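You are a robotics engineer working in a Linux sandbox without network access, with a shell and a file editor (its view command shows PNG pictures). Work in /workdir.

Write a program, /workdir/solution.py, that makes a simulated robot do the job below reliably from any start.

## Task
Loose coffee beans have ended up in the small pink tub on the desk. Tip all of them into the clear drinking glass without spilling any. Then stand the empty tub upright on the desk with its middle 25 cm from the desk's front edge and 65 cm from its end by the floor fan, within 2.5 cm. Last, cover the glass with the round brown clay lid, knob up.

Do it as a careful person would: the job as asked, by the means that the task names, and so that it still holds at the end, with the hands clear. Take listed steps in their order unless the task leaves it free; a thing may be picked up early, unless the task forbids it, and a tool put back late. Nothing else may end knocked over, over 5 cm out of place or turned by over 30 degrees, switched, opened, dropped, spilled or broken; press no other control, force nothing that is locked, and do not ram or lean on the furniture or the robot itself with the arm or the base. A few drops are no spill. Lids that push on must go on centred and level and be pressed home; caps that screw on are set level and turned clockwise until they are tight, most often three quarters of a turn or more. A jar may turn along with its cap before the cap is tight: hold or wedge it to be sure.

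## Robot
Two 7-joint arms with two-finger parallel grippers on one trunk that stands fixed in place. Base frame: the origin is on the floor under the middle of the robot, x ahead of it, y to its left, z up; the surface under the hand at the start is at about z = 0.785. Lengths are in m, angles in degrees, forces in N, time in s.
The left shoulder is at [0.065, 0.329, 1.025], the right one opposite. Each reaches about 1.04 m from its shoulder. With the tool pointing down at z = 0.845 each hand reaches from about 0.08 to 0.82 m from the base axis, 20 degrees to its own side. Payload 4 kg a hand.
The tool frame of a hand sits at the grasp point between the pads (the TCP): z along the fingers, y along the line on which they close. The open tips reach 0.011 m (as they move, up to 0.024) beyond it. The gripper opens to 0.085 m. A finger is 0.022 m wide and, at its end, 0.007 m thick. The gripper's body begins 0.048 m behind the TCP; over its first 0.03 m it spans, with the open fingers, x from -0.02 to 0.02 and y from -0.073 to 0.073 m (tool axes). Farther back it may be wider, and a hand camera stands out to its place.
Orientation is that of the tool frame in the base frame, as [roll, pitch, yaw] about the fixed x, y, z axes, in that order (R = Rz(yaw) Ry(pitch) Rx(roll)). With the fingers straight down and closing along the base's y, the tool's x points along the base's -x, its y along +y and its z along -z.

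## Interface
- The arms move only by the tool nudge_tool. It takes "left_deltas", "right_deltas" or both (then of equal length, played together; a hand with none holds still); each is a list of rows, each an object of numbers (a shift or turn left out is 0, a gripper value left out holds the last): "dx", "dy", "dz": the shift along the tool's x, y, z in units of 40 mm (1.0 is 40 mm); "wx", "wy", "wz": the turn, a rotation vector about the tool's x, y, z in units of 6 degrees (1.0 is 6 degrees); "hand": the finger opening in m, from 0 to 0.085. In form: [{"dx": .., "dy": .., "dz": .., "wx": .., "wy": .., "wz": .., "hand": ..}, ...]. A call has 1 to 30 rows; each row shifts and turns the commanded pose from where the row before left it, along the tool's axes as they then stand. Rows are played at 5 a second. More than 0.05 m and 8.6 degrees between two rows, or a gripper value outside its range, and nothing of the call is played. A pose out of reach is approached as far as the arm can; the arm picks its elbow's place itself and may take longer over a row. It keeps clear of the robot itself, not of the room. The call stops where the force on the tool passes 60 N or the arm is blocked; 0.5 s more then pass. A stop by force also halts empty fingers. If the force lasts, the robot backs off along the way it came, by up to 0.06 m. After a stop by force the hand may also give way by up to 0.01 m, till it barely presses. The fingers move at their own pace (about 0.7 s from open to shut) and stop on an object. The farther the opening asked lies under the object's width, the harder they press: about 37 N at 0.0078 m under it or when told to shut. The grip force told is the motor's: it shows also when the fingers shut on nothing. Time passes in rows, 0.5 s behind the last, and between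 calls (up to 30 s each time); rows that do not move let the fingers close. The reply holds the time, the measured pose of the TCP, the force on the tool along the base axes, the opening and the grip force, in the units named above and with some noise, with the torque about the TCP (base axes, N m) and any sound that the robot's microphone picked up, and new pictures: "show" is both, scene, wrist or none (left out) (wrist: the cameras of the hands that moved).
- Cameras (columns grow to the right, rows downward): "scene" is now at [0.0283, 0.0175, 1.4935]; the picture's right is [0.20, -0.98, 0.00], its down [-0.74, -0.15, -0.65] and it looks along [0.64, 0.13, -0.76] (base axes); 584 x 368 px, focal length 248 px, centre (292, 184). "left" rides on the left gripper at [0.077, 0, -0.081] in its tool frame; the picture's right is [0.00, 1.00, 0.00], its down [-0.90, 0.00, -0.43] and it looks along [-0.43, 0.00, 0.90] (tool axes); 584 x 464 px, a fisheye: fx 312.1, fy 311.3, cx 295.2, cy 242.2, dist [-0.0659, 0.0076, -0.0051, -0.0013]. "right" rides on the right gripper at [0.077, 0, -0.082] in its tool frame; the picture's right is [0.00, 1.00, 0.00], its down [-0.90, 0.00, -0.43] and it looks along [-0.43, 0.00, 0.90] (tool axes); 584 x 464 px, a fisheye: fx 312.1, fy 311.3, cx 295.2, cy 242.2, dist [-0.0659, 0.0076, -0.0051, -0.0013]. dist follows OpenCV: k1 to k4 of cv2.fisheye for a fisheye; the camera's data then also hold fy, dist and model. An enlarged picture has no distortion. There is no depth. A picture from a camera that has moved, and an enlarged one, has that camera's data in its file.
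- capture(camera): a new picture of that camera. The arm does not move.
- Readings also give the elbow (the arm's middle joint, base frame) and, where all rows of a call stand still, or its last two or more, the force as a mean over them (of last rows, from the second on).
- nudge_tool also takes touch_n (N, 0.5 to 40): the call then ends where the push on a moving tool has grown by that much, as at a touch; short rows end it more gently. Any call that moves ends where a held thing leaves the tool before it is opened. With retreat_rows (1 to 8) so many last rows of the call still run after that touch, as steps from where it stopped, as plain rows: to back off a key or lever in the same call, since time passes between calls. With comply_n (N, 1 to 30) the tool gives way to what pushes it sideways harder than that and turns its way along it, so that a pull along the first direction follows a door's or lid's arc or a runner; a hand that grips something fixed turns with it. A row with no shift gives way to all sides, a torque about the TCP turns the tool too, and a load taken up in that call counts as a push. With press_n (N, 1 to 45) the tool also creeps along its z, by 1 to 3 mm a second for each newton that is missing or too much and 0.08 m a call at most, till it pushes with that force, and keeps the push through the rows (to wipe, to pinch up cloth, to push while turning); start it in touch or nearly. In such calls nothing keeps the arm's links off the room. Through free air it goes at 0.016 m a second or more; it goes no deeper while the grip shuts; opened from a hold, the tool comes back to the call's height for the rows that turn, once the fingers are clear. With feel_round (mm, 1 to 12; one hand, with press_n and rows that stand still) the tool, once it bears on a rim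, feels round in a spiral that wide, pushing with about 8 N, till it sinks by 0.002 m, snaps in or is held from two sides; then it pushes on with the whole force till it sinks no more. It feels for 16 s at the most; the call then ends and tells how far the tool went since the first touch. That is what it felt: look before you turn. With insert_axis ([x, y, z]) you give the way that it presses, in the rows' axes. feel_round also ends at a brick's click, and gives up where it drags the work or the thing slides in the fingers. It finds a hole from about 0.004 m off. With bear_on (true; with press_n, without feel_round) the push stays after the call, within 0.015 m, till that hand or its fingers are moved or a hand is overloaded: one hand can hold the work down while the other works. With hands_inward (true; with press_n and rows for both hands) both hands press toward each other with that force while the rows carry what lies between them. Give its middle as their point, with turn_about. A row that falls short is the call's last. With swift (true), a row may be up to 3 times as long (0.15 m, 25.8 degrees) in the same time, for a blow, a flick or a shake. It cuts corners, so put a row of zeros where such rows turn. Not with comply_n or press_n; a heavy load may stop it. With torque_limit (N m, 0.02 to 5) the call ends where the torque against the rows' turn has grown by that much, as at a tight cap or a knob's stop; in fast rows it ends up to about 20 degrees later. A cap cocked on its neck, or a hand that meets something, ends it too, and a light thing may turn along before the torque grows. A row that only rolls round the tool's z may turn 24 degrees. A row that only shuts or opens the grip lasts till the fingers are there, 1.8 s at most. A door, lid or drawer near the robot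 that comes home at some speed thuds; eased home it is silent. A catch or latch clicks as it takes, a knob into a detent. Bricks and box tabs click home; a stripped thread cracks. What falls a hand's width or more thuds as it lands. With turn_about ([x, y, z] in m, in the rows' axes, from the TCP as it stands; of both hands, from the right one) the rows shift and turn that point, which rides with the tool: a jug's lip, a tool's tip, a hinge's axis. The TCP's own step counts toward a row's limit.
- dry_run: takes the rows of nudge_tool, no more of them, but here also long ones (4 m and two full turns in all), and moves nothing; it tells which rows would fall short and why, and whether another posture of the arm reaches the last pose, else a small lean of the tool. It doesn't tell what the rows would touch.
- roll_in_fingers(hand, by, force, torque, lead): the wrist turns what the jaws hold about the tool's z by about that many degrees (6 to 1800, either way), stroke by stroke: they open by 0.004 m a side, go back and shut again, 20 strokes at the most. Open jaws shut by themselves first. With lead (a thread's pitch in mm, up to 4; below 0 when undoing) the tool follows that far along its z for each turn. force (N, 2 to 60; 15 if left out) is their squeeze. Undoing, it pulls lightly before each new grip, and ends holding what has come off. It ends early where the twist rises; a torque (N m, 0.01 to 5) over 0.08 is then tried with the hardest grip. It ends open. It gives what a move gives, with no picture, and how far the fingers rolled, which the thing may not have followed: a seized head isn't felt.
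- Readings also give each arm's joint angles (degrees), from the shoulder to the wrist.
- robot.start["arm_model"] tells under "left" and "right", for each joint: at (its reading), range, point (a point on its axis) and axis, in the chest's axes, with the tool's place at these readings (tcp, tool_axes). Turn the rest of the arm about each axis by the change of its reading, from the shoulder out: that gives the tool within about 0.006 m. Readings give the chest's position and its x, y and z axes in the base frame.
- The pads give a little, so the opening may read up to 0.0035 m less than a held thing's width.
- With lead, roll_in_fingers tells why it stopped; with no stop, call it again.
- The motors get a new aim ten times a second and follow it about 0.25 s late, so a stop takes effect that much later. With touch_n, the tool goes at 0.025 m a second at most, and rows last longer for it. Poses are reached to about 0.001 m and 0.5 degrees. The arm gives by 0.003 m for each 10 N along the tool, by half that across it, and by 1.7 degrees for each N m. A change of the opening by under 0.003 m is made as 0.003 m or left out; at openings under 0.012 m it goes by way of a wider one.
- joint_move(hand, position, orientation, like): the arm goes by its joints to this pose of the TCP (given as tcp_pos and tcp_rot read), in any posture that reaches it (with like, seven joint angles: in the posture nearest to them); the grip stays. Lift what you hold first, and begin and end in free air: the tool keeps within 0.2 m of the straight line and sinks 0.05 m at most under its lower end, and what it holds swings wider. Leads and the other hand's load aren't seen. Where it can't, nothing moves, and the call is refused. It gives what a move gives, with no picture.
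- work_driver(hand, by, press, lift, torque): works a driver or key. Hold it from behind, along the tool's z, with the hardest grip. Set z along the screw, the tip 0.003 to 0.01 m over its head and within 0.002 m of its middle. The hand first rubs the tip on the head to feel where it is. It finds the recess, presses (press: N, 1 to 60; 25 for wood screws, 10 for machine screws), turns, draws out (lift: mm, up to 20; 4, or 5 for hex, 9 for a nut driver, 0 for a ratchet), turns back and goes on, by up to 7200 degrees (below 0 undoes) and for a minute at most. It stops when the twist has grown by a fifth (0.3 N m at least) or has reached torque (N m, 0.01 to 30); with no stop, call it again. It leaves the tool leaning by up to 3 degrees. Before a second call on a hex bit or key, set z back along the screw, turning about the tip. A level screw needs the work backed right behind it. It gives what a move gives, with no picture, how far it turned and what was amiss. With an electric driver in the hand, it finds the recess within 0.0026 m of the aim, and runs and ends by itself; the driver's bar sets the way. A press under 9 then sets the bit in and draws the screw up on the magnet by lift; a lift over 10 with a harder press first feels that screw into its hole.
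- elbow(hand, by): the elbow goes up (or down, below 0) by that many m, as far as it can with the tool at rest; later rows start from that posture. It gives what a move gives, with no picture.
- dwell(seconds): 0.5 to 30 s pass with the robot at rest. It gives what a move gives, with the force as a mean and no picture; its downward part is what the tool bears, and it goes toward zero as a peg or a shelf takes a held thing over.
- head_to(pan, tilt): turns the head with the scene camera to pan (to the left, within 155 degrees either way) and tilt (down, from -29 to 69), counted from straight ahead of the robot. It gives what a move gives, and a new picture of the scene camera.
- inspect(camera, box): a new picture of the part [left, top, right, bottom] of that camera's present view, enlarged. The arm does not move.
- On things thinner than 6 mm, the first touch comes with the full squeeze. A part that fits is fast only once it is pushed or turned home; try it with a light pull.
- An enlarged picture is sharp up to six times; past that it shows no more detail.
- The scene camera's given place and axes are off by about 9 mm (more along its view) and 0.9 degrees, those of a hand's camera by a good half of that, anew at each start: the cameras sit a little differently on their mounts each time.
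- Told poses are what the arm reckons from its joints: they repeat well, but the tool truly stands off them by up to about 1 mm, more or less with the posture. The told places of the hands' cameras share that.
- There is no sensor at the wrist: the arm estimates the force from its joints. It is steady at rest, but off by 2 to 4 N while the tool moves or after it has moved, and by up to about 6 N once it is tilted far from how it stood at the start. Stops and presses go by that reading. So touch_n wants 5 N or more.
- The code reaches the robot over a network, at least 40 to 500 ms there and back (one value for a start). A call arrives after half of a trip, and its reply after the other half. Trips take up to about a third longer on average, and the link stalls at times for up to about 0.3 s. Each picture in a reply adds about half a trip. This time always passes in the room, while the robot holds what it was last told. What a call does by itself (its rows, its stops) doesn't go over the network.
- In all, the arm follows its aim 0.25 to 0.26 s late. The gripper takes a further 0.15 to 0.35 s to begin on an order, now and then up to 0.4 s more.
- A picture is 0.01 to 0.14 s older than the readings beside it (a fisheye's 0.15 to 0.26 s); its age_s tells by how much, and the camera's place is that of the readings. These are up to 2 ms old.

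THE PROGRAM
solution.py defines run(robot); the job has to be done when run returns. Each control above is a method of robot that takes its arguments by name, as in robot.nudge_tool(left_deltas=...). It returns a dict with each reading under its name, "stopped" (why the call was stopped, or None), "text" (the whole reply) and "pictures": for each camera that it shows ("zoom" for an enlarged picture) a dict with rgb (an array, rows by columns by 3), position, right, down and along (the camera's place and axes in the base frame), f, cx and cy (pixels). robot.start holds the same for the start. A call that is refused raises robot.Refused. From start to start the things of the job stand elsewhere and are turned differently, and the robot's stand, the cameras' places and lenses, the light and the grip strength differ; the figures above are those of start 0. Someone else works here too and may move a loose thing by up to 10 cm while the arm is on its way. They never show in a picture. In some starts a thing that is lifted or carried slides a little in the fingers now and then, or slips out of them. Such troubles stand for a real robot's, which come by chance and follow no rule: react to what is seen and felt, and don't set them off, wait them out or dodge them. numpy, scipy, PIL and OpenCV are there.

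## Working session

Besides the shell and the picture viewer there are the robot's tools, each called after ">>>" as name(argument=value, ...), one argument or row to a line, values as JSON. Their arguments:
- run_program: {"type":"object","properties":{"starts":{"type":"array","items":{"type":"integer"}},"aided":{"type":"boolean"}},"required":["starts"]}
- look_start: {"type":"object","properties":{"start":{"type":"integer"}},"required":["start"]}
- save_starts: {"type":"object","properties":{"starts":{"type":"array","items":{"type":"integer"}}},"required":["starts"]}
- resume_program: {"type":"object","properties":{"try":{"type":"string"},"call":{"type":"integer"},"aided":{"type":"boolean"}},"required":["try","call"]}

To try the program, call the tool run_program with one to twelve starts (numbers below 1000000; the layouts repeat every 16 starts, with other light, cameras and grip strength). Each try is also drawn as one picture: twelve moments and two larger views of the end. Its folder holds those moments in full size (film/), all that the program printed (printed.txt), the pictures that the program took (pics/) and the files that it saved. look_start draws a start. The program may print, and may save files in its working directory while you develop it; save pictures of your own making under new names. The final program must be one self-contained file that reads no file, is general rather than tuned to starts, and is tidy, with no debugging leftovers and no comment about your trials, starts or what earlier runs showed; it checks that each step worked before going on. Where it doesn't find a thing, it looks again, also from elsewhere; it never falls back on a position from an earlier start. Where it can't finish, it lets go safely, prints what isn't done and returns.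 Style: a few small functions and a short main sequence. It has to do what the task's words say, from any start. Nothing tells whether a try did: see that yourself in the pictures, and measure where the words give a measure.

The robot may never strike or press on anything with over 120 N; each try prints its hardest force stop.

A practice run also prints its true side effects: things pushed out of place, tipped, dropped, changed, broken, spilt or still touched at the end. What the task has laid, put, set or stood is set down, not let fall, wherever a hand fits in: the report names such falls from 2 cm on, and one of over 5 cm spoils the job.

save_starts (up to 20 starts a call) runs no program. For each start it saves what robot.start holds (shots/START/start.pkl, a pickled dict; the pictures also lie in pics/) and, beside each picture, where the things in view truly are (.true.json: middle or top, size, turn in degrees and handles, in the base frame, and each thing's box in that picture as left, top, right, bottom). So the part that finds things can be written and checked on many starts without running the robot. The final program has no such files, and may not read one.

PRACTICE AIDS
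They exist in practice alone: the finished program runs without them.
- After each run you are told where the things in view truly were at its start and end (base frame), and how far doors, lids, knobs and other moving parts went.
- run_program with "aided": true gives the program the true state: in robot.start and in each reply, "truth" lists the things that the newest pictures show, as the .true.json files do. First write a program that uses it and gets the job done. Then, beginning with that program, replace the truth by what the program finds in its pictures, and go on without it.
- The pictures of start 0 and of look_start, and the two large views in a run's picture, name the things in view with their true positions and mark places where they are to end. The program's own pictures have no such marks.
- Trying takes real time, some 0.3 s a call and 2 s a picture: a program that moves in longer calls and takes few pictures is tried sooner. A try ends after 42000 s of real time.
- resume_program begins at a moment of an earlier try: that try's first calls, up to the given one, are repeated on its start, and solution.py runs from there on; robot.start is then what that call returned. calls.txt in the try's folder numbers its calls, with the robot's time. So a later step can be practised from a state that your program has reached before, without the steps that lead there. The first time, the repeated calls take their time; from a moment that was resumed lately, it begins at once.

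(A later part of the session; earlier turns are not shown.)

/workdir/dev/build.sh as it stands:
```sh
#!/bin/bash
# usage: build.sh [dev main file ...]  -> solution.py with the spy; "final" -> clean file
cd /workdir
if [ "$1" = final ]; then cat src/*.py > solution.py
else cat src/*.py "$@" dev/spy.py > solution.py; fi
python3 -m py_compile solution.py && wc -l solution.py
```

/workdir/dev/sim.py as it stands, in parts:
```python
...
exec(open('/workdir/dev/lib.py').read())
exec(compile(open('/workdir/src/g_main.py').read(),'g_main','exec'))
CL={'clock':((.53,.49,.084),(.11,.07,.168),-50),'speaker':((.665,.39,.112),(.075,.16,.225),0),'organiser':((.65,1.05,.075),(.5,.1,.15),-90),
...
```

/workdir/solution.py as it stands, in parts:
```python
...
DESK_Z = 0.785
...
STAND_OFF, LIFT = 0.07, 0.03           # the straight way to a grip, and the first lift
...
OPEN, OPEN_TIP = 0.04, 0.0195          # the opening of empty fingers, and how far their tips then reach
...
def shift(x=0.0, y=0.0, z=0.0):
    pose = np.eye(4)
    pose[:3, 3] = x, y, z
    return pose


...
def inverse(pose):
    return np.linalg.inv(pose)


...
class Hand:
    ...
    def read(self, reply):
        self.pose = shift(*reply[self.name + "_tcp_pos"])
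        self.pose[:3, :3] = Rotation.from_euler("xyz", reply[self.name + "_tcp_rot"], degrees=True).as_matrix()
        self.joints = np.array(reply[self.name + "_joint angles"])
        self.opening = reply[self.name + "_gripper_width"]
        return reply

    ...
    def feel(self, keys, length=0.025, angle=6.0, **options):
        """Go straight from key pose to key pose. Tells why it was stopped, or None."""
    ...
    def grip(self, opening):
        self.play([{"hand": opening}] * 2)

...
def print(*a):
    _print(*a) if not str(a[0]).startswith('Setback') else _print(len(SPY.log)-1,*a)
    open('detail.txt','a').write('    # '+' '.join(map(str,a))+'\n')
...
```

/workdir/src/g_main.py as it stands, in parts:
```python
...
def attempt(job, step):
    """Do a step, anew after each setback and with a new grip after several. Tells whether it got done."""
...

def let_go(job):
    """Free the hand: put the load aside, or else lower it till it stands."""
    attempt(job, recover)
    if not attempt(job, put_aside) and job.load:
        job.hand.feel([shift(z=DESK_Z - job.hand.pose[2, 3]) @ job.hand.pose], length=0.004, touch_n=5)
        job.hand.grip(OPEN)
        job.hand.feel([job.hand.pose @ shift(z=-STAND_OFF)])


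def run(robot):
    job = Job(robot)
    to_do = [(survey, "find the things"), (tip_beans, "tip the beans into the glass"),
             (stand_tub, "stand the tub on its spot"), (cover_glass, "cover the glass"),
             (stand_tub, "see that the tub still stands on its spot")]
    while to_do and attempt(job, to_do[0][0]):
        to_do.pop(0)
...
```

```bash
cd /workdir; cat src/c_view.py src/c_view3_find.py src/c_view4_cal.py; cat dev/spy.py; cat dev/replay.py
```

```text
# ---------------------------------------------------------------- pictures

def blur(image, sigma):
    """A Gaussian blur that passes over nan and keeps it."""
    known = np.isfinite(image)
    total = cv2.GaussianBlur(np.where(known, image, 0).astype(np.float32), (0, 0), sigma)
    weight = cv2.GaussianBlur(known.astype(np.float32), (0, 0), sigma)
    return np.where(known, total / np.maximum(weight, 1e-3), np.nan)


class View:
    """A picture as logarithms of redness, blueness and light (nan where hidden), with its camera."""

    def __init__(self, picture, tool=None, opening=0.0):
        self.pose = shift(*picture["position"])
        axes = np.c_[picture["right"], picture["down"], picture["along"]]
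        self.pose[:3, :3] = Rotation.from_matrix(axes).as_matrix()
        self.tool, self.opening = tool, opening
        self.focal = np.array([picture["f"], picture.get("fy", picture["f"])])
        self.centre = np.array([picture["cx"], picture["cy"]]) - 0.5
        self.dist = picture.get("dist")
        smooth = cv2.GaussianBlur(picture["rgb"].astype(np.float32), (0, 0), 0.7)
        red, green, blue = np.log(smooth + 3).transpose(2, 0, 1)
        self.colour = np.dstack([red - green, blue - green, green])
        if self.dist is not None:
            rows, columns = np.indices(red.shape)
            self.colour[np.hypot(columns - self.centre[0], rows - self.centre[1]) > 0.93 * self.focal[0]] = np.nan

    def corrected(self, mount=np.eye(4), wood=(0, 0), slack=0.001):
        """A copy with the camera's true place, colours counted from the wood's, and the fingers hidden."""
        view = copy.copy(self)
        view.pose, view.colour = self.pose @ mount, self.colour - np.float32([*wood, 0])
        inner = self.opening / 2
        sections = [(0.012, inner - 0.001, inner + 0.009, FINGER_TIP + 0.001),
                    (0.016, inner - 0.001, inner + 0.027, -0.024),
                    (0.02, 0, 0.066, -0.062)]
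        for side in (1, -1):
            rings = [[(x * (half + slack), side * y, z + slack) for x in (1, -1) for y in (near - slack, far + slack)]
                     for half, near, far, z in sections]
            for a, b in zip(rings, rings[1:]):
                view.colour[view.cover(place(self.tool, a + b))] = np.nan
        return view

    def project(self, points):
        """Pixel coordinates of points."""
        local = (points - self.pose[:3, 3]) @ self.pose[:3, :3]
        off = np.maximum(np.hypot(local[..., 0], local[..., 1]), 1e-9)
        angle = np.minimum(np.arctan2(off, local[..., 2]), 1.3)
        radius = np.tan(angle) if self.dist is None else angle * np.polyval([*self.dist[::-1], 1], angle ** 2)
        return local[..., :2] * (radius / off)[..., None] * self.focal + self.centre

    def at(self, grid):
        """Redness, blueness and light at a two-dimensional array of points."""
        pixels = self.project(grid).astype(np.float32)
        return cv2.remap(self.colour, pixels, None, cv2.INTER_LINEAR, borderValue=(np.nan,) * 4).transpose(2, 0, 1)

    def cover(self, points):
        """The pixels inside the outline round these points."""
        mask = np.zeros(self.colour.shape[:2], np.uint8)
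        return cv2.fillConvexPoly(mask, cv2.convexHull(self.project(points).round().astype(np.int32)), 1) > 0


def ground(frame, xs, ys, z=0.0):
    """A grid of points at height z in a frame, for a map from straight above."""
    return place(frame, np.stack(np.broadcast_arrays(xs[:, None], ys[None, :], z), -1))


# ---------------------------------------------------------------- finding things

def pink(red, blue, light):
    return np.clip(blue + np.minimum(red + 0.03, 0), 0, 0.16)


def slope(values):
    """The fall of each row's values, per pixel."""
    return -np.gradient(gaussian_filter1d(values, 1.5, mode="nearest"), 0.5, axis=-1)


def wood_edge(red, blue, light):
    return slope(np.clip(red - np.nanmedian(red[:, :4]), -0.2, 0.03)) / 0.02


def tub_edge(*colour):
    return slope(pink(*colour)) / 0.012


def lid_edge(red, blue, light):
    return np.hypot(slope(red - blue), 0.3 * slope(light)) / 0.01


def glass_edge(red, blue, light):
    pale = light - 2 * red
    narrow, left, right = (np.roll(gaussian_filter1d(pale, 1.5, mode="nearest"), by, 1) for by in (0, 7, -7))
    return (narrow - np.maximum(left, right)) / 0.04


def desk_shape(eye):
    front, end = np.arange(0.02, 1.0, 0.015), np.arange(0.02, 0.5, 0.008)
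    points = [(0, y, 0) for y in front] + [(x, 0, 0) for x in end]
    return np.array(points), np.array([(-1, 0, 0)] * len(front) + [(0, -1, 0)] * len(end))


def tub_shape(eye):
    """The tub's outline as seen from eye: its rim, or its bottom where the wall faces the eye."""
    points, outward = tub_ring(0.0, 0.004)
    points[((eye - points) * outward).sum(1) > 0, 2] = -TUB_HEIGHT
    return points, outward


def glass_shape(eye):
    return circle(GLASS_RIM, GLASS_HEIGHT), circle(1, 0)


def lid_shape(eye):
    return circle(LID_RADIUS, LID_EDGE / 2 - KNOB_Z), circle(1, 0)


def edge_planes(view, pose, shape, edge, reach):
    """Seek an edge across each point of the outline.

    Gives the points that have one, the planes through it and the camera, and how many points are in sight.
    """
    eye = view.pose[:3, 3]
    points, outward = shape(place(inverse(pose), eye))
    spots, outward = place(pose, points), outward @ pose[:3, :3].T
    grain = max(0.5 * np.median(np.linalg.norm(spots - eye, axis=1)) / view.focal[0], 0.0004)
    count = int(reach / grain) + 9
    offsets = np.arange(-count, count + 1) * grain
    along = np.cross(pose[:3, 2], outward)
    across = spots[:, None] + offsets[:, None] * outward[:, None]
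    colour = np.mean([view.at(across + aside * along[:, None]) for aside in np.linspace(-0.002, 0.002, 5)], 0)
    strength = edge(*colour)[:, 7:-7]
    in_sight = np.isfinite(strength[:, count - 7])
    strength, offsets = np.nan_to_num(strength), offsets[7:-7]
    found = in_sight & (strength.max(1) > 1)
    spots += offsets[(strength * np.cos(offsets / offsets[-1])).argmax(1), None] * outward
    normals = np.cross(spots - eye, along)
    normals /= np.linalg.norm(normals, axis=1, keepdims=True)
    return points[found], normals[found], normals[found] @ eye, in_sight.sum(), len(points)


def fit(views, guess, shape, edge, spread, reach):
    """Fit a shape's outline to the views; spread is the doubt in its three shifts and three turns.

    Gives the pose, the share of the outline in sight that fits, and the share that is in sight.
    """
    def moved(x):
        return guess @ shift(*(x * spread)[:3]) @ turn(*(x * spread)[3:])

    def misses(x):
        return (place(moved(x), points) * normals).sum(1) - levels

    x = np.zeros(6)
    for width in (reach, reach / 2, 0.003):
        *found, in_sight, total = zip(*[edge_planes(view, moved(x), shape, edge, width) for view in views])
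        points, normals, levels = map(np.concatenate, found)
        loss = "soft_l1" if width == reach else "cauchy"
        x = least_squares(lambda x: np.r_[4 * misses(x) / width, 0.5 * x], x, loss=loss).x
    return moved(x), np.sum(np.abs(misses(x)) < 0.0018) / max(sum(in_sight), 1), sum(in_sight) / sum(total)


def strongest_line(spots, slopes, angles):
    """The straight line with the greatest rise across it: its normal's angle and its distance."""
    lines = []
    for angle in angles:
        normal = turn(z=angle)[:2, 0]
        across = slopes @ normal
        votes = np.tanh(across / 0.02) * (np.abs(across) > 0.9 * np.linalg.norm(slopes, axis=1))
        tally = np.bincount(((spots @ normal + 3) / 0.005).astype(int), votes)
        tally = gaussian_filter1d(tally, 2)
        lines.append((tally.max(), angle, (tally.argmax() + 0.5) * 0.005 - 3))
    return max(lines)[1:]


def rough_desk(views):
    """The desk's frame from its red wood: the origin at the front corner by the fan, x inward, y along."""
    grid = ground(shift(z=DESK_Z), np.arange(-0.3, 1.2, 0.004), np.arange(-1.1, 1.1, 0.004))
    reds = np.array([blur(view.at(grid)[0], 1.2) for view in views])
    slopes = np.stack(np.gradient(reds, axis=(1, 2)), -1)
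    steep = np.nan_to_num(np.linalg.norm(slopes, axis=-1)) > 0.012
    spots = np.array([grid[..., :2]] * len(views))
    yaw, front = strongest_line(spots[steep], slopes[steep], range(-80, 81))
    depth, along = np.moveaxis(spots @ turn(z=yaw)[:2, :2] - (front, 0), -1, 0)
    strip = (depth > 0.03) & (depth < 0.2) & np.isfinite(reds)
    levels = np.array([np.percentile(np.r_[red[inside], 0], 80) for red, inside in zip(reds, strip)])
    wood = strip & (reds > levels[:, None, None] - 0.06)
    near = steep & (depth > 0) & (depth < 0.4) & (along < np.percentile(along[wood], 1) + 0.03)
    return turn(z=yaw) @ shift(front, strongest_line(spots[near], slopes[near], [yaw + 90])[1], DESK_Z)


def find_lamp(view, desk):
    """Balls round the blue lamp that hangs over the desk, as obstacles."""
    grid = ground(desk, np.arange(0.1, 0.8, 0.003), np.arange(0, 1.3, 0.003), SHADE_HEIGHT)
    red, blue, _ = np.nan_to_num(view.colour).transpose(2, 0, 1)
    _, _, stats, middles = cv2.connectedComponentsWithStats(((blue > 0.16) & (red < -0.38)).astype(np.uint8))
    if len(stats) < 2 or stats[1:, cv2.CC_STAT_AREA].max() < 1000:
        return []
    off = np.linalg.norm(view.project(grid) - middles[1 + stats[1:, cv2.CC_STAT_AREA].argmax()], axis=2)
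    shade = shift(*grid.reshape(-1, 3)[off.argmin()]) @ turn(z=yaw_of(desk))
    return [[x, y, z, z, 0, radius] for (x, y, z), radius in zip(place(shade, SHADE_BALLS[:, :3]), SHADE_BALLS[:, 3])]


def ring_mean(image, inner, outer):
    """For each cell of a map, the mean over the ring round it."""
    cells = np.arange(-40, 41) * CELL
    radius = np.hypot(cells[:, None], cells[None, :])
    ring = ((radius >= inner) & (radius < outer)).astype(np.float32)
    return cv2.filter2D(np.nan_to_num(image).astype(np.float32), -1, ring / ring.sum(), borderType=cv2.BORDER_CONSTANT)


def tub_signs(*colour):
    return ring_mean(pink(*colour) / 0.16, 0, 0.06)


def glass_signs(red, blue, light):
    pale = light - 2 * red
    ridges = np.tanh((blur(pale, 0.7) - blur(pale, 2.5)) / 0.05)
    rings = [ring_mean(ridges, GLASS_RIM + off - 0.001, GLASS_RIM + off + 0.001) for off in (0, -0.004, 0.004)]
    return (rings[0] - np.maximum(rings[1], rings[2])) / 1.3


def lid_signs(red, blue, light):
    """Votes for the middle of a disc of the lid's size that is browner than the wood round it."""
    down, across = np.nan_to_num(np.gradient(blur(red - blue, 1.5)))
    weight, way = np.tanh(np.hypot(down, across) / 0.008), np.arctan2(across, down)
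    cells = np.arange(-40, 41) * CELL
    ring = np.abs(np.hypot(cells[:, None], cells[None, :]) - LID_RADIUS) < 0.002
    inward = np.arctan2(cells[None, :], cells[:, None])
    votes = np.mean([fftconvolve(weight * np.exp(1j * k * way), ring * np.exp(-1j * k * inward), "same").real
                     for k in (1, 2, 3, 4)], 0) / ring.sum()
    red, blue = blur(red, 1.5), blur(blue, 1.5)
    odd = (np.abs(red - 0.07) > 0.2) | (np.abs(blue + 0.06) > 0.2)
    brown = np.clip(red - blue, -0.05, 0.25)
    lead = ring_mean(brown, 0.01, LID_RADIUS - 0.005) - ring_mean(brown, LID_RADIUS + 0.009, LID_RADIUS + 0.018)
    return votes * np.clip(lead / 0.1, 0, 1) * (1 - ring_mean(odd, 0, LID_RADIUS + 0.015)) ** 2


class Thing:
    """A loose thing: how it looks, how much room it takes, and where it is thought to stand."""

    def __init__(self, name, signs, map_z, pose_z, shape, edge, body, posts, width=0.0):
        self.name, self.signs, self.map_z, self.pose_z = name, signs, map_z, pose_z
        self.shape, self.edge, self.body, self.posts, self.width = shape, edge, body, posts, width
        self.turns = name == "tub"
        self.pose, self.missing = None, True

    def floor(self):
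        """The height over the desk at which it stands."""
        return 0.0 if self.pose is None else round(self.pose[2, 3] - self.pose_z - DESK_Z, 3)

    def obstacles(self):
        return [post(self.pose @ shift(x), radius, self.floor() + height) for x, radius, height in self.posts]

    def match(self, view, guess, reach):
        """The fit from a guess, which counts for nothing if the view grazes the outline."""
        pose, fits, in_sight = fit([view], guess, self.shape, self.edge, [0.02, 0.02, 0, 0, 0, 20 * self.turns], reach)
        ray = view.pose[:3, 3] - place(pose, [0, 0, self.map_z - self.pose_z])
        return pose, fits * (ray[2] > 0.4 * np.linalg.norm(ray)), in_sight

    def guesses(self, view, desk):
        """Poses at the places on the desk that look most like it, with how much they do."""
        xs, ys, last_yaw = np.arange(-0.05, 0.62, CELL), np.arange(-0.05, 1.3, CELL), 0.0
        if self.pose is not None:
            last = inverse(desk) @ self.pose
            (x, y), last_yaw = last[:2, 3], yaw_of(last)
            xs, ys = x + np.arange(-0.2, 0.2, CELL), y + np.arange(-0.2, 0.2, CELL)
        for floor in {self.floor(), 0.0}:
            signs = self.signs(*view.at(ground(desk, xs, ys, floor + self.map_z)))
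            peaks = np.argwhere((signs == cv2.dilate(signs, np.ones((41, 41), np.uint8))) & (signs > 0.25))
            for row, column in sorted(peaks.tolist(), key=lambda peak: -signs[tuple(peak)])[:2]:
                for yaw in (0, 45, -45, 90) if self.turns else (0,):
                    yield (desk @ shift(xs[row], ys[column], floor + self.pose_z) @ turn(z=last_yaw + yaw),
                           signs[row, column])

    def find(self, view, desk):
        """Its pose and how well it is seen, or None and 0. The less is known, the better it has to be seen."""
        best, score = None, 0.32
        if self.pose is not None:
            pose, fits, in_sight = self.match(view, self.pose, 0.008)
            if fits > 0.75 and in_sight > 0.35:
                return pose, fits * in_sight
            score = 0.0
        for guess, likeness in self.guesses(view, desk):
            pose, fits, in_sight = self.match(view, guess, 0.025 if self.turns else 0.006)
            if self.turns and 0.3 < fits < 0.9:
                pose, fits, in_sight = self.match(view, pose, 0.02)
            if fits > 0.68 and in_sight > 0.3 and fits * in_sight * likeness > score:
                best, score = pose, fits * in_sight * likeness
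        return best, score * (best is not None)


def loose_things():
    tub = Thing("tub", tub_signs, 0.04, TUB_HEIGHT, tub_shape, tub_edge,
                np.array([(x * TUB_HALF[0], y * TUB_HALF[1], z) for x in np.linspace(-1, 1, 7)
                          for y in np.linspace(-1, 1, 5) for z in (0, -TUB_HEIGHT) if 1 in (abs(x), abs(y))]),
                [(x, 0.052, TUB_HEIGHT) for x in (-0.024, 0.024)], 0.003)
    glass = Thing("glass", glass_signs, GLASS_HEIGHT, 0.0, glass_shape, glass_edge,
                  circle(GLASS_RIM, GLASS_HEIGHT), [(0, GLASS_RIM + 0.002, GLASS_HEIGHT)])
    lid = Thing("lid", lid_signs, 0.002, KNOB_Z, lid_shape, lid_edge,
                np.concatenate([circle(LID_RADIUS, -KNOB_Z, 24), circle(KNOB_RADIUS, 0.004, 6)]),
                [(0, LID_RADIUS, LID_HEIGHT)], 2 * KNOB_RADIUS)
    return tub, glass, lid


# ---------------------------------------------------------------- calibrating the hand's camera

def matched_rays(views, desk):
    """Marks on the desk that two views share: the views' numbers and both rays in camera axes."""
    grid = ground(desk, np.arange(0, 0.7, 0.0015), np.arange(0, 1.5, 0.0015), 0.008)
    flats, masks = [], []
    for view in views:
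        grey = view.at(grid)[2]
        flats.append(np.nan_to_num(128 + 150 * (grey - blur(grey, 10)), nan=128).clip(0, 255).astype(np.uint8))
        masks.append(cv2.erode(np.isfinite(grey).astype(np.uint8), np.ones((15, 15), np.uint8)))
    numbers, rays = [], []
    for i in range(len(views)):
        for j in range(i):
            here = cv2.goodFeaturesToTrack(flats[i], 150, 0.03, 8, mask=masks[i] & masks[j], blockSize=7)
            if here is None:
                continue
            there = cv2.calcOpticalFlowPyrLK(flats[i], flats[j], here, None, winSize=(17, 17), maxLevel=3)[0]
            back = cv2.calcOpticalFlowPyrLK(flats[j], flats[i], there, None, winSize=(17, 17), maxLevel=3)[0]
            for a, b, c in zip(here[:, 0], there[:, 0], back[:, 0]):
                patches = [cv2.getRectSubPix(flats[k], (17, 17), tuple(p.tolist())) for k, p in ((i, a), (j, b))]
                if np.linalg.norm(a - c) < 0.5 and cv2.matchTemplate(*patches, cv2.TM_CCOEFF_NORMED)[0, 0] > 0.8:
                    spots = place(desk, [[*(0.0015 * p[::-1]), 0.008] for p in (a, b)])
                    numbers.append((i, j))
                    rays.append([place(inverse(views[k].pose), s) for k, s in zip((i, j), spots)])
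    return np.array(numbers), np.array(rays)


def ray_misses(cameras, rays):
    """By what angle each pair of rays fails to meet."""
    ways = (cameras[..., :3, :3] @ rays[..., None])[..., 0]
    ways /= np.linalg.norm(ways, axis=2, keepdims=True)
    normal = np.cross(cameras[:, 1, :3, 3] - cameras[:, 0, :3, 3], ways[:, 0] + ways[:, 1])
    return np.degrees(((ways[:, 0] - ways[:, 1]) * normal).sum(1) / np.linalg.norm(normal, axis=1))


def finger_shape(eye):
    """Edges of the open fingers and the way into them, in the tool's frame turned a quarter about y."""
    edges = [((0.012, 0, -FINGER_HALF), (-0.018, 0, -FINGER_HALF), (0, 1, 0)),
             ((-OPEN_TIP, 0.001, FINGER_HALF), (-OPEN_TIP, 0.006, FINGER_HALF), (1, 0, 0)),
             ((-0.012, 0.007, FINGER_HALF), (-0.018, 0.007, FINGER_HALF), (0, -1, 0))]
    points = np.concatenate([np.linspace(a, b, 8) for a, b, _ in edges]) + (0, OPEN / 2, 0)
    inward = np.repeat([way for _, _, way in edges], 8, 0)
    return np.r_[points, points * (1, -1, 1)], np.r_[inward, inward * (1, -1, 1)]


def calibrate(views, desk):
    """The correction to the camera's told place: its shift from the fingers, its turn from marks on the desk."""
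    numbers, rays = matched_rays([view.corrected(slack=0.008) for view in views], desk)
    if len(numbers) < 30:
        raise Setback("the desk shows too few marks to calibrate the camera")
    told = np.array([view.pose for view in views])[numbers]
    camera = inverse(views[0].tool) @ views[0].pose
    riding, mount = [copy.copy(view) for view in views], np.eye(4)
    for doubt in (0.5, 0.2, 0.07):
        for view in riding:
            view.pose = camera @ mount
        fingers, fits, _ = fit(riding, turn(y=90), finger_shape, wood_edge, [0.01, 0.01, 0.01, 0, 0, 0], 0.012)
        mount = inverse(camera) @ shift(*-fingers[:3, 3]) @ camera @ mount
        mount = mount @ turn(*least_squares(lambda x: ray_misses(told @ mount @ turn(*x), rays),
                                            np.zeros(3), loss="cauchy", f_scale=doubt).x)
    if fits < 0.4:
        raise Setback("the fingers are not to be seen")
    return mount



# ---- development harness
import pickle as _pk, traceback as _tb, time as _time
np.set_printoptions(suppress=True,linewidth=200,legacy='1.25')
class Spy:
    def __init__(s,robot):
        s._r=robot; s.start=robot.start; s.Refused=robot.Refused; s.log=[('start',{},robot.start)]; s.truth={}; s.was={}; s.free=True; s.looks=[]
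        s.note(robot.start)
    def note(s,r):
        s.fresh={t['name']:t for t in r.get('truth',[]) or []}; s.truth.update(s.fresh)
        s.last=r
    def __getattr__(s,n):
        f=getattr(s._r,n)
        def g(**k):
            r=f(**k); s.log.append((n,k,r)); s.note(r)
            if r.get('stopped') and 'as was asked' not in r['stopped']: print('call',len(s.log)-1,n,'STOP',r['stopped'][:70])
            for nm in _NAMES.values():
                t=s.fresh.get(nm); o=s.was.get(nm)
                if t and o and r['left_gripper_width']>.03 and r['right_gripper_width']>.03 and s.free and np.linalg.norm(np.subtract(t['centre'],o['centre']))>.003: print('call',len(s.log)-1,'MOVED',nm,o['centre'],t['centre'])
                elif t and o and nm=='drinking glass' and np.linalg.norm(np.subtract(t['centre'],o['centre']))>.0025: print('call',len(s.log)-1,'MOVED',nm,o['centre'],t['centre'])
                if t: s.was[nm]=t
            s.free=r['left_gripper_width']>.03 and r['right_gripper_width']>.03
            g=s.fresh.get('drinking glass')
            if g and g.get('tilt',0)>0: print('call',len(s.log)-1,'GLASS TILT',g['tilt'])
            snd=[l[:150] for l in r['text'].split('\n') if l and not l.startswith(('left_','right_','chest','head','t:','left joints','right joints','stopped'))]
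            if snd: print('call',len(s.log)-1,snd)
            return r
        return g
_NAMES={'tub':'clip tub','glass':'drinking glass','lid':'teapot lid'}
_MID={'tub':-0.0275,'glass':0.06,'lid':0.015-0.026}
def _report(job,tag,seen):
    o=f'{len(SPY.log)-1:3d} t{SPY.last["t"]:.0f} {tag}:'
    for th in job.things:
        P=job.hand.pose@job.held if th is job.load else th.pose
        if th is not job.load and th not in seen: continue
        if P is None: o+=f' {th.name} none'; continue
        c=place(P,[0,0,_MID[th.name]]); t=SPY.truth.get(_NAMES[th.name])
        o+=f' {th.name}{"*" if th is job.load else ""}'
        if t and 'centre' in t: o+='e'+str(((c-t['centre'])*1000).round().astype(int).tolist()).replace(' ','')
        else: o+=str((place(inverse(job.desk),c)*1000).round().astype(int).tolist()).replace(' ','')
        if th is job.load:
            o+=f' tilt {np.degrees(np.arccos(min(P[2,2],1))):.0f}'+(f'/{t.get("tilt")}' if t else '')+f' w{job.hand.opening*1000:.0f}'
    open('detail.txt','a').write(o+'\n')
    if 'survey' in tag: print(o)
_look=Job.look
def _look2(job,*a,**k):
    old={t.name:t.pose for t in job.things}
    before=dict(call=len(SPY.log),mount=job.mount,wood=job.wood,desk=job.desk,lamp=job.lamp,held=job.held,load=job.load and job.load.name,poses={t.name:(t.pose,t.missing) for t in job.things},name=job.hand.name)
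    SPY.looks.append(before)
    out=_look(job,*a,**k); seen=[t for t in job.things if t.pose is not old[t.name]]
    f=sys._getframe(1); tag=f.f_code.co_name+('/'+f.f_back.f_code.co_name if f.f_code.co_name in('confirm','locate') else '')
    _report(job,tag+(' BEANS' if job.load is job.tub and beans_left(job) else ''),seen)
    before['after']=dict(held=job.held,poses={t.name:t.pose for t in seen})
    return out
Job.look=_look2
_print=print
def print(*a):
    _print(*a) if not str(a[0]).startswith('Setback') else _print(len(SPY.log)-1,*a)
    open('detail.txt','a').write('    # '+' '.join(map(str,a))+'\n')
_survey=survey
def survey(job):
    _survey(job); _report(job,'survey '+job.hand.name+f' spot {place(job.desk,[*SPOT,0])[:2].round(4)}',job.things)
import sys
_run=run
def run(robot):
    global SPY
    SPY=Spy(robot)
    try: _run(SPY)
    finally: _pk.dump(SPY.log,open('log.pkl','wb')); _pk.dump(SPY.looks,open('looks.pkl','wb'))
exec(open('/workdir/dev/lib.py').read())
def paths(d):
    """yield call, tool poses per row, load name, held"""
    log,th,desk,name,_=load_run(d)
    L=pickle.load(open(f'{d}/looks.pkl','rb'))
    for i in range(1,len(log)):
        n,k,r=log[i]; prev=log[i-1][2]
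        T=tool_of(prev,name)
        lk=[l for l in L if l['call']<=i]
        nx=[l for l in L if l['call']>=i]
        load=nx[0]['load'] if nx else None; held=nx[0]['held'] if nx else None
        if n=='nudge_tool' and name+'_deltas' in k:
            P=[]
            for row in k[name+'_deltas']:
                T=T@shift(*[0.04*row.get(a,0) for a in('dx','dy','dz')])@turn(*[6*row.get(a,0) for a in('wx','wy','wz')]); P.append(T)
            yield i,np.array(P),load,held,prev,r,name,desk
if __name__=='__main__':
    d=sys.argv[1]; T={t.name:t for t in loose_things()}
    for i,P,load,held,prev,r,name,desk in paths(d):
        if len(P)<3: continue
        obs=[post(desk@shift(.53,.49),.06,.168)]
        B=np.r_[HAND_BALLS,FINGER_BALLS]
        c=B[:,:3]@P[:,:3,:3].swapaxes(1,2)+P[:,None,:3,3]
        g=gap(c,B[:,3],obs); o=f'{i} rows {len(P)} hand gap {g.min():.3f}'
        k=g.argmin(); o+=f' ball {np.argmin([gap(c[[k]][:,[j]],B[j,3],obs)[0] for j in range(len(B))])}'
        if load:
            b=place(held,T[load].body); c=b@P[:,:3,:3].swapaxes(1,2)+P[:,None,:3,3]; o+=f' load gap {gap(c,0,obs).min():.3f}'
        E=inverse(desk)@P[-1]; o+=f' end {E[:3,3].round(2)} z {E[:3,2].round(2)} x {E[:3,0].round(2)} q {r[name+"_joint angles"]} elbow {r[name+"_elbow"]}'
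        print(o)
```

```bash
cd /workdir; cat > /tmp/e.py <<'EOF'
import sys; sys.path.insert(0,'/workdir/dev')
p='/workdir/src/g_main.py'
s=open(p).read()
a=s.index('def let_go(job):'); b=s.index('def run(robot):')
s=s[:a]+'''def let_go(job):
    """Free the hand: put the load aside, or else lower it till it stands. Beyond the desk it stays in the hand."""
    hand = job.hand
    attempt(job, recover)
    if attempt(job, put_aside) or not job.load:
        return
    over_desk = (inverse(job.desk) @ hand.pose @ job.held)[:2, 3].min() > 0.02
    if over_desk and hand.feel([shift(z=DESK_Z - hand.pose[2, 3]) @ hand.pose], length=0.004, touch_n=5):
        hand.grip(OPEN)
        hand.feel([hand.pose @ shift(z=-STAND_OFF)])
    else:
        print(f"The {job.load.name} is still in the hand: there is no safe place for it.")


'''+s[b:]
open(p,'w').write(s)
EOF
python3 /tmp/e.py; dev/build.sh final; awk 'length>120' solution.py | wc -l; grep -n -i -E "spy|inject|truth|pickle|open\(" solution.py; tail -32 solution.py; cp -r src /tmp/src_020; python3 -m pyflakes solution.py 2>&1 | head
```

```text
1114 solution.py
0
                put_aside(job)
            step(job)
            return True
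        except (Setback, job.hand.robot.Refused) as setback:
            print(f"Setback: {setback}.")
    return False


def let_go(job):
    """Free the hand: put the load aside, or else lower it till it stands. Beyond the desk it stays in the hand."""
    hand = job.hand
    attempt(job, recover)
    if attempt(job, put_aside) or not job.load:
        return
    over_desk = (inverse(job.desk) @ hand.pose @ job.held)[:2, 3].min() > 0.02
    if over_desk and hand.feel([shift(z=DESK_Z - hand.pose[2, 3]) @ hand.pose], length=0.004, touch_n=5):
        hand.grip(OPEN)
        hand.feel([hand.pose @ shift(z=-STAND_OFF)])
    else:
        print(f"The {job.load.name} is still in the hand: there is no safe place for it.")


def run(robot):
    job = Job(robot)
    to_do = [(survey, "find the things"), (tip_beans, "tip the beans into the glass"),
             (stand_tub, "stand the tub on its spot"), (cover_glass, "cover the glass"),
             (stand_tub, "see that the tub still stands on its spot")]
    while to_do and attempt(job, to_do[0][0]):
        to_do.pop(0)
    if to_do:
        let_go(job)
    print("Not done: " + "; ".join(words for _, words in to_do) + "." if to_do else "Done.")
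python3.13: No module named pyflakes
```

>>> run_program(
  starts=[100,101,102,103,104,105,106,107,108,109,110,111],
  aided=false,
)

```text
start 100: the program ran to its end; ended at 181 s after 68 calls; force stops 0; side effects: none; picture: runs/021_start100/film.png
truly, at the start (base frame, m): clip tub middle [0.934, 0.329, 0.812], turned 0.0 degrees; drinking glass middle [0.57, 0.148, 0.845], turned 55.0 degrees; near desk middle [0.802, 0.125, 0.392], turned 0.0 degrees; teapot lid middle [0.657, 0.003, 0.8], turned -16.0 degrees
truly, at the end (base frame, m): clip tub middle [0.701, 0.143, 0.812], turned -45.0 degrees; drinking glass middle [0.57, 0.148, 0.845], turned 55.0 degrees; near desk middle [0.802, 0.125, 0.392], turned 0.0 degrees; teapot lid middle [0.569, 0.147, 0.92], turned 0.0 degrees; study lamp shade middle [0.84, 0.198, 1.136], turned to -70.0 degrees (shut -70.0, open 10.0); school atlas middle [0.615, 0.6, 0.792], turned 62.0 degrees; school book middle [0.925, 0.58, 0.812], turned -6.0 degrees; school book middle [0.933, 0.59, 0.801], turned -1.0 degrees; school book middle [0.925, 0.6, 0.79], turned 4.0 degrees; wooden toy house middle [1.098, 0.36, 0.976], turned 0.0 degrees; desk organiser middle [1.1, 0.54, 0.86], turned -90.0 degrees
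truly, parts that move: study lamp shade turns from -70 (shut) to 10 (open) degrees: -70 at the start, -70 to -70 on the way, -70 at the end; study lamp switch slides from 0 (shut) to 14 (open) mm: 0 at the start, 0 to 0 on the way, 0 at the end; clock winding key turns from 0 (shut) to 360 (open) degrees: -0 at the start, -0 to -0 on the way, -0 at the end
Done.

start 101: the program ran to its end; ended at 201 s after 68 calls; force stops 0; side effects: none; picture: runs/021_start101/film.png
truly, at the start (base frame, m): clip tub middle [0.388, 0.824, 0.812], turned 45.0 degrees; drinking glass middle [0.193, 0.661, 0.845], turned -163.0 degrees; near desk middle [0.515, 0.62, 0.392], turned 45.0 degrees; teapot lid middle [0.446, 0.293, 0.8], turned 118.0 degrees; study lamp shade middle [0.489, 0.698, 1.136], turned to -70.0 degrees (shut -70.0, open 10.0)
truly, at the end (base frame, m): clip tub middle [0.432, 0.566, 0.812], turned 45.0 degrees; drinking glass middle [0.193, 0.661, 0.845], turned -163.0 degrees; near desk middle [0.515, 0.62, 0.392], turned 45.0 degrees; teapot lid middle [0.195, 0.661, 0.92], turned 177.0 degrees; study lamp shade middle [0.489, 0.698, 1.136], turned to -70.0 degrees (shut -70.0, open 10.0); ballpoint pen middle [0.69, 0.421, 0.79], turned 110.0 degrees
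truly, parts that move: study lamp shade turns from -70 (shut) to 10 (open) degrees: -70 at the start, -70 to -70 on the way, -70 at the end; study lamp switch slides from 0 (shut) to 14 (open) mm: 0 at the start, 0 to 0 on the way, 0 at the end; clock winding key turns from 0 (shut) to 360 (open) degrees: -0 at the start, -0 to -0 on the way, -0 at the end
Done.

start 102: the program ran to its end; ended at 199 s after 68 calls; force stops 0; side effects: none; picture: runs/021_start102/film.png
truly, at the start (base frame, m): clip tub middle [0.817, 0.099, 0.812], turned 0.0 degrees; drinking glass middle [0.517, 0.31, 0.845], turned -33.0 degrees; near desk middle [0.802, 0.125, 0.392], turned 0.0 degrees; teapot lid middle [0.534, -0.011, 0.8], turned -107.0 degrees
truly, at the end (base frame, m): clip tub middle [0.698, 0.141, 0.812], turned -30.0 degrees; drinking glass middle [0.517, 0.31, 0.845], turned -33.0 degrees; near desk middle [0.802, 0.125, 0.392], turned 0.0 degrees; teapot lid middle [0.517, 0.311, 0.92], turned -63.0 degrees; study lamp shade middle [0.84, 0.198, 1.136], turned to -70.0 degrees (shut -70.0, open 10.0); ballpoint pen middle [0.785, -0.14, 0.79], turned 65.0 degrees
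truly, parts that move: study lamp shade turns from -70 (shut) to 10 (open) degrees: -70 at the start, -70 to -70 on the way, -70 at the end; clock winding key turns from 0 (shut) to 360 (open) degrees: -0 at the start, -0 to -0 on the way, -0 at the end
Done.

start 103: the program ran to its end; ended at 221 s after 74 calls; force stops 0; side effects: none; picture: runs/021_start103/film.png
truly, at the start (base frame, m): clip tub middle [0.922, 0.14, 0.812], turned 0.0 degrees; drinking glass middle [0.508, 0.157, 0.845], turned 60.0 degrees; near desk middle [0.802, 0.125, 0.392], turned 0.0 degrees; teapot lid middle [0.498, 0.036, 0.8], turned -178.0 degrees
truly, at the end (base frame, m): clip tub middle [0.701, 0.141, 0.812], turned -60.0 degrees; drinking glass middle [0.508, 0.157, 0.845], turned 60.0 degrees; near desk middle [0.802, 0.125, 0.392], turned 0.0 degrees; teapot lid middle [0.509, 0.157, 0.92], turned -163.0 degrees; study lamp shade middle [0.84, 0.198, 1.136], turned to -70.0 degrees (shut -70.0, open 10.0); ballpoint pen middle [0.785, -0.14, 0.79], turned 65.0 degrees; alarm clock middle [0.98, -0.02, 0.869], turned -50.0 degrees; ballpoint pen middle [0.75, -0.28, 0.79], turned 110.0 degrees
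truly, parts that move: study lamp shade turns from -70 (shut) to 10 (open) degrees: -70 at the start, -70 to -70 on the way, -70 at the end; clock winding key turns from 0 (shut) to 360 (open) degrees: -0 at the start, -0 to -0 on the way, -0 at the end
Setback: the lid is not where it was expected.
Done.

start 104: the program ran to its end; ended at 226 s after 74 calls; force stops 0; side effects: none; picture: runs/021_start104/film.png
truly, at the start (base frame, m): clip tub middle [0.798, 0.257, 0.812], turned 0.0 degrees; drinking glass middle [0.505, 0.352, 0.845], turned -57.0 degrees; near desk middle [0.802, 0.125, 0.392], turned 0.0 degrees; teapot lid middle [0.673, -0.008, 0.8], turned 180.0 degrees; study lamp shade middle [0.84, 0.198, 1.136], turned to -70.0 degrees (shut -70.0, open 10.0)
truly, at the end (base frame, m): clip tub middle [0.701, 0.141, 0.812], turned 15.0 degrees; drinking glass middle [0.505, 0.352, 0.845], turned -57.0 degrees; near desk middle [0.802, 0.125, 0.392], turned 0.0 degrees; teapot lid middle [0.506, 0.354, 0.92], turned -152.0 degrees; study lamp shade middle [0.84, 0.198, 1.136], turned to -70.0 degrees (shut -70.0, open 10.0); school atlas middle [0.615, 0.6, 0.792], turned 62.0 degrees
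truly, parts that move: study lamp shade turns from -70 (shut) to 10 (open) degrees: -70 at the start, -70 to -70 on the way, -70 at the end; study lamp switch slides from 0 (shut) to 14 (open) mm: 0 at the start, 0 to 0 on the way, 0 at the end; clock winding key turns from 0 (shut) to 360 (open) degrees: -0 at the start, -0 to -0 on the way, -0 at the end
Setback: the lid is not where it was expected.
Done.

start 105: the program ran to its end; ended at 210 s after 79 calls; force stops 0; side effects: none; picture: runs/021_start105/film.png
truly, at the start (base frame, m): clip tub middle [0.837, 0.234, 0.812], turned 0.0 degrees; drinking glass middle [0.51, 0.409, 0.845], turned -97.0 degrees; near desk middle [0.802, 0.175, 0.392], turned 0.0 degrees; teapot lid middle [0.652, 0.002, 0.8], turned 77.0 degrees
truly, at the end (base frame, m): clip tub middle [0.701, 0.187, 0.812], turned -60.0 degrees; drinking glass middle [0.51, 0.409, 0.845], turned -97.0 degrees; near desk middle [0.802, 0.175, 0.392], turned 0.0 degrees; teapot lid middle [0.51, 0.409, 0.92], turned 103.0 degrees; study lamp shade middle [0.84, 0.248, 1.136], turned to -70.0 degrees (shut -70.0, open 10.0)
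truly, parts that move: study lamp shade turns from -70 (shut) to 10 (open) degrees: -70 at the start, -70 to -70 on the way, -70 at the end; clock winding key turns from 0 (shut) to 360 (open) degrees: -0 at the start, -0 to -0 on the way, -0 at the end; study lamp switch slides from 0 (shut) to 14 (open) mm: 0 at the start, 0 to 0 on the way, 0 at the end
Setback: the lid is not where it was expected.
Done.

start 106: the program ran to its end; ended at 194 s after 69 calls; force stops 0; side effects: none; picture: runs/021_start106/film.png
truly, at the start (base frame, m): clip tub middle [0.909, 0.239, 0.812], turned 0.0 degrees; drinking glass middle [0.599, 0.408, 0.845], turned -77.0 degrees; near desk middle [0.802, 0.175, 0.392], turned 0.0 degrees; teapot lid middle [0.494, -0.146, 0.8], turned -167.0 degrees
truly, at the end (base frame, m): clip tub middle [0.699, 0.189, 0.812], turned -75.0 degrees; drinking glass middle [0.599, 0.408, 0.845], turned -77.0 degrees; near desk middle [0.802, 0.175, 0.392], turned 0.0 degrees; teapot lid middle [0.599, 0.408, 0.92], turned -92.0 degrees; study lamp shade middle [0.84, 0.248, 1.136], turned to -70.0 degrees (shut -70.0, open 10.0); ballpoint pen middle [0.785, -0.09, 0.79], turned 65.0 degrees; alarm clock middle [0.98, 0.03, 0.869], turned -50.0 degrees
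truly, parts that move: study lamp shade turns from -70 (shut) to 10 (open) degrees: -70 at the start, -70 to -70 on the way, -70 at the end; clock winding key turns from 0 (shut) to 360 (open) degrees: -0 at the start, -0 to -0 on the way, -0 at the end; study lamp switch slides from 0 (shut) to 14 (open) mm: 0 at the start, 0 to 0 on the way, 0 at the end
Done.

start 107: the program ran to its end; ended at 192 s after 68 calls; force stops 0; side effects: none; picture: runs/021_start107/film.png
truly, at the start (base frame, m): clip tub middle [0.893, 0.372, 0.812], turned 0.0 degrees; drinking glass middle [0.588, 0.348, 0.845], turned 29.0 degrees; near desk middle [0.802, 0.125, 0.392], turned 0.0 degrees; teapot lid middle [0.509, -0.151, 0.8], turned -112.0 degrees
truly, at the end (base frame, m): clip tub middle [0.698, 0.146, 0.812], turned -90.0 degrees; drinking glass middle [0.588, 0.348, 0.845], turned 29.0 degrees; near desk middle [0.802, 0.125, 0.392], turned 0.0 degrees; teapot lid middle [0.588, 0.349, 0.92], turned -53.0 degrees; study lamp shade middle [0.84, 0.198, 1.136], turned to -70.0 degrees (shut -70.0, open 10.0); ballpoint pen middle [0.785, -0.14, 0.79], turned 65.0 degrees; alarm clock middle [0.98, -0.02, 0.869], turned -50.0 degrees
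truly, parts that move: study lamp shade turns from -70 (shut) to 10 (open) degrees: -70 at the start, -70 to -70 on the way, -70 at the end; study lamp switch slides from 0 (shut) to 14 (open) mm: 0 at the start, 0 to 0 on the way, 0 at the end; clock winding key turns from 0 (shut) to 360 (open) degrees: -0 at the start, -0 to -0 on the way, -0 at the end
Done.

start 108: the program ran to its end; ended at 203 s after 68 calls; force stops 0; side effects: none; picture: runs/021_start108/film.png
truly, at the start (base frame, m): clip tub middle [0.927, 0.235, 0.812], turned 0.0 degrees; drinking glass middle [0.705, 0.409, 0.845], turned 8.0 degrees; near desk middle [0.852, 0.175, 0.392], turned 0.0 degrees; teapot lid middle [0.565, 0.22, 0.8], turned 22.0 degrees
truly, at the end (base frame, m): clip tub middle [0.749, 0.193, 0.812], turned -15.0 degrees; drinking glass middle [0.705, 0.409, 0.845], turned 8.0 degrees; near desk middle [0.852, 0.175, 0.392], turned 0.0 degrees; teapot lid middle [0.704, 0.409, 0.92], turned 52.0 degrees; study lamp shade middle [0.89, 0.248, 1.136], turned to -70.0 degrees (shut -70.0, open 10.0); ballpoint pen middle [0.835, -0.09, 0.79], turned 65.0 degrees
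truly, parts that move: study lamp shade turns from -70 (shut) to 10 (open) degrees: -70 at the start, -70 to -70 on the way, -70 at the end; clock winding key turns from 0 (shut) to 360 (open) degrees: -0 at the start, -0 to -0 on the way, -0 at the end
Done.

start 109: the program ran to its end; ended at 188 s after 68 calls; force stops 0; side effects: none; picture: runs/021_start109/film.png
truly, at the start (base frame, m): clip tub middle [0.955, 0.431, 0.812], turned 0.0 degrees; drinking glass middle [0.502, 0.284, 0.845], turned -43.0 degrees; near desk middle [0.802, 0.175, 0.392], turned 0.0 degrees; teapot lid middle [0.57, -0.016, 0.8], turned -130.0 degrees
truly, at the end (base frame, m): clip tub middle [0.701, 0.195, 0.812], turned -75.0 degrees; drinking glass middle [0.502, 0.284, 0.845], turned -43.0 degrees; near desk middle [0.802, 0.175, 0.392], turned 0.0 degrees; teapot lid middle [0.503, 0.283, 0.92], turned -146.0 degrees; study lamp shade middle [0.84, 0.248, 1.136], turned to -70.0 degrees (shut -70.0, open 10.0); school atlas middle [0.615, 0.65, 0.792], turned 62.0 degrees; school book middle [0.925, 0.63, 0.812], turned -6.0 degrees; school book middle [0.933, 0.64, 0.801], turned -1.0 degrees; school book middle [0.925, 0.65, 0.79], turned 4.0 degrees; wooden toy house middle [1.098, 0.41, 0.976], turned 0.0 degrees; desk organiser middle [1.1, 0.59, 0.86], turned -90.0 degrees
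truly, parts that move: study lamp shade turns from -70 (shut) to 10 (open) degrees: -70 at the start, -70 to -70 on the way, -70 at the end; study lamp switch slides from 0 (shut) to 14 (open) mm: 0 at the start, 0 to 0 on the way, 0 at the end; clock winding key turns from 0 (shut) to 360 (open) degrees: -0 at the start, -0 to -0 on the way, -0 at the end
Done.

start 110: the program ran to its end; ended at 181 s after 68 calls; force stops 0; side effects: none; picture: runs/021_start110/film.png
truly, at the start (base frame, m): clip tub middle [0.871, 0.125, 0.812], turned 0.0 degrees; drinking glass middle [0.73, 0.326, 0.845], turned 95.0 degrees; near desk middle [0.852, 0.125, 0.392], turned 0.0 degrees; teapot lid middle [0.611, -0.134, 0.8], turned 10.0 degrees
truly, at the end (base frame, m): clip tub middle [0.753, 0.147, 0.812], turned -30.0 degrees; drinking glass middle [0.73, 0.326, 0.845], turned 95.0 degrees; near desk middle [0.852, 0.125, 0.392], turned 0.0 degrees; teapot lid middle [0.731, 0.326, 0.92], turned 85.0 degrees; study lamp shade middle [0.89, 0.198, 1.136], turned to -70.0 degrees (shut -70.0, open 10.0); ballpoint pen middle [0.835, -0.14, 0.79], turned 65.0 degrees
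truly, parts that move: study lamp shade turns from -70 (shut) to 10 (open) degrees: -70 at the start, -70 to -70 on the way, -70 at the end; clock winding key turns from 0 (shut) to 360 (open) degrees: -0 at the start, -0 to -0 on the way, -0 at the end; study lamp switch slides from 0 (shut) to 14 (open) mm: 0 at the start, 0 to 0 on the way, 0 at the end
Done.

start 111: the program ran to its end; ended at 194 s after 68 calls; force stops 0; side effects: none; picture: runs/021_start111/film.png
truly, at the start (base frame, m): clip tub middle [0.863, 0.43, 0.812], turned 0.0 degrees; drinking glass middle [0.5, 0.319, 0.845], turned 174.0 degrees; near desk middle [0.802, 0.175, 0.392], turned 0.0 degrees; teapot lid middle [0.569, 0.183, 0.8], turned -11.0 degrees
truly, at the end (base frame, m): clip tub middle [0.698, 0.192, 0.812], turned -75.0 degrees; drinking glass middle [0.5, 0.319, 0.845], turned 174.0 degrees; near desk middle [0.802, 0.175, 0.392], turned 0.0 degrees; teapot lid middle [0.5, 0.319, 0.92], turned 4.0 degrees; study lamp shade middle [0.84, 0.248, 1.136], turned to -70.0 degrees (shut -70.0, open 10.0); school atlas middle [0.615, 0.65, 0.792], turned 62.0 degrees; school book middle [0.925, 0.63, 0.812], turned -6.0 degrees; school book middle [0.933, 0.64, 0.801], turned -1.0 degrees; school book middle [0.925, 0.65, 0.79], turned 4.0 degrees; wooden toy house middle [1.098, 0.41, 0.976], turned 0.0 degrees; desk organiser middle [1.1, 0.59, 0.86], turned -90.0 degrees
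truly, parts that move: study lamp shade turns from -70 (shut) to 10 (open) degrees: -70 at the start, -70 to -70 on the way, -70 at the end; study lamp switch slides from 0 (shut) to 14 (open) mm: 0 at the start, 0 to 0 on the way, 0 at the end; clock winding key turns from 0 (shut) to 360 (open) degrees: -0 at the start, -0 to -0 on the way, -0 at the end
Done.
```

```bash
cd /workdir; cat src/*.py | cmp - solution.py && echo same; ls runs | tail -14; ls runs/021_start100 runs/021_start100/film; ls runs/021_start100/pics | tail -12; cat runs/021_start100/calls.txt | tail -30; cat runs/021_start100/printed.txt
```

```text
same
020_start70
020_start81
021_start100
021_start101
021_start102
021_start103
021_start104
021_start105
021_start106
021_start107
021_start108
021_start109
021_start110
021_start111
runs/021_start100:
calls.txt
film
film.png
pics
printed.txt
solution.py

runs/021_start100/film:
00_0s.png
01_27s.png
02_38s.png
03_46s.png
04_70s.png
05_87s.png
06_105s.png
07_122s.png
08_137s.png
09_148s.png
10_166s.png
11_181s.png
073_left.json
073_left.png
075_left.json
075_left.png
078_left.json
078_left.png
081_left.json
081_left.png
085_left.json
085_left.png
087_left.json
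087_left.png
39 125.0 s nudge_tool
40 128.0 s nudge_tool
41 128.8 s nudge_tool
42 130.2 s nudge_tool
43 134.0 s nudge_tool
44 134.8 s nudge_tool
45 136.5 s nudge_tool
46 138.1 s nudge_tool
47 138.9 s nudge_tool
48 148.1 s nudge_tool
49 148.9 s nudge_tool
50 150.5 s nudge_tool
51 151.3 s nudge_tool
52 154.2 s nudge_tool
53 155.0 s nudge_tool
54 156.8 s nudge_tool
55 158.2 s nudge_tool
56 159.0 s nudge_tool
57 163.8 s nudge_tool
58 164.6 s nudge_tool
59 166.1 s nudge_tool
60 166.9 s nudge_tool
61 168.1 s nudge_tool
62 171.8 s nudge_tool
63 172.6 s nudge_tool
64 174.3 s nudge_tool
65 175.9 s nudge_tool
66 176.7 s nudge_tool
67 180.0 s nudge_tool
68 180.8 s nudge_tool
Done.
```

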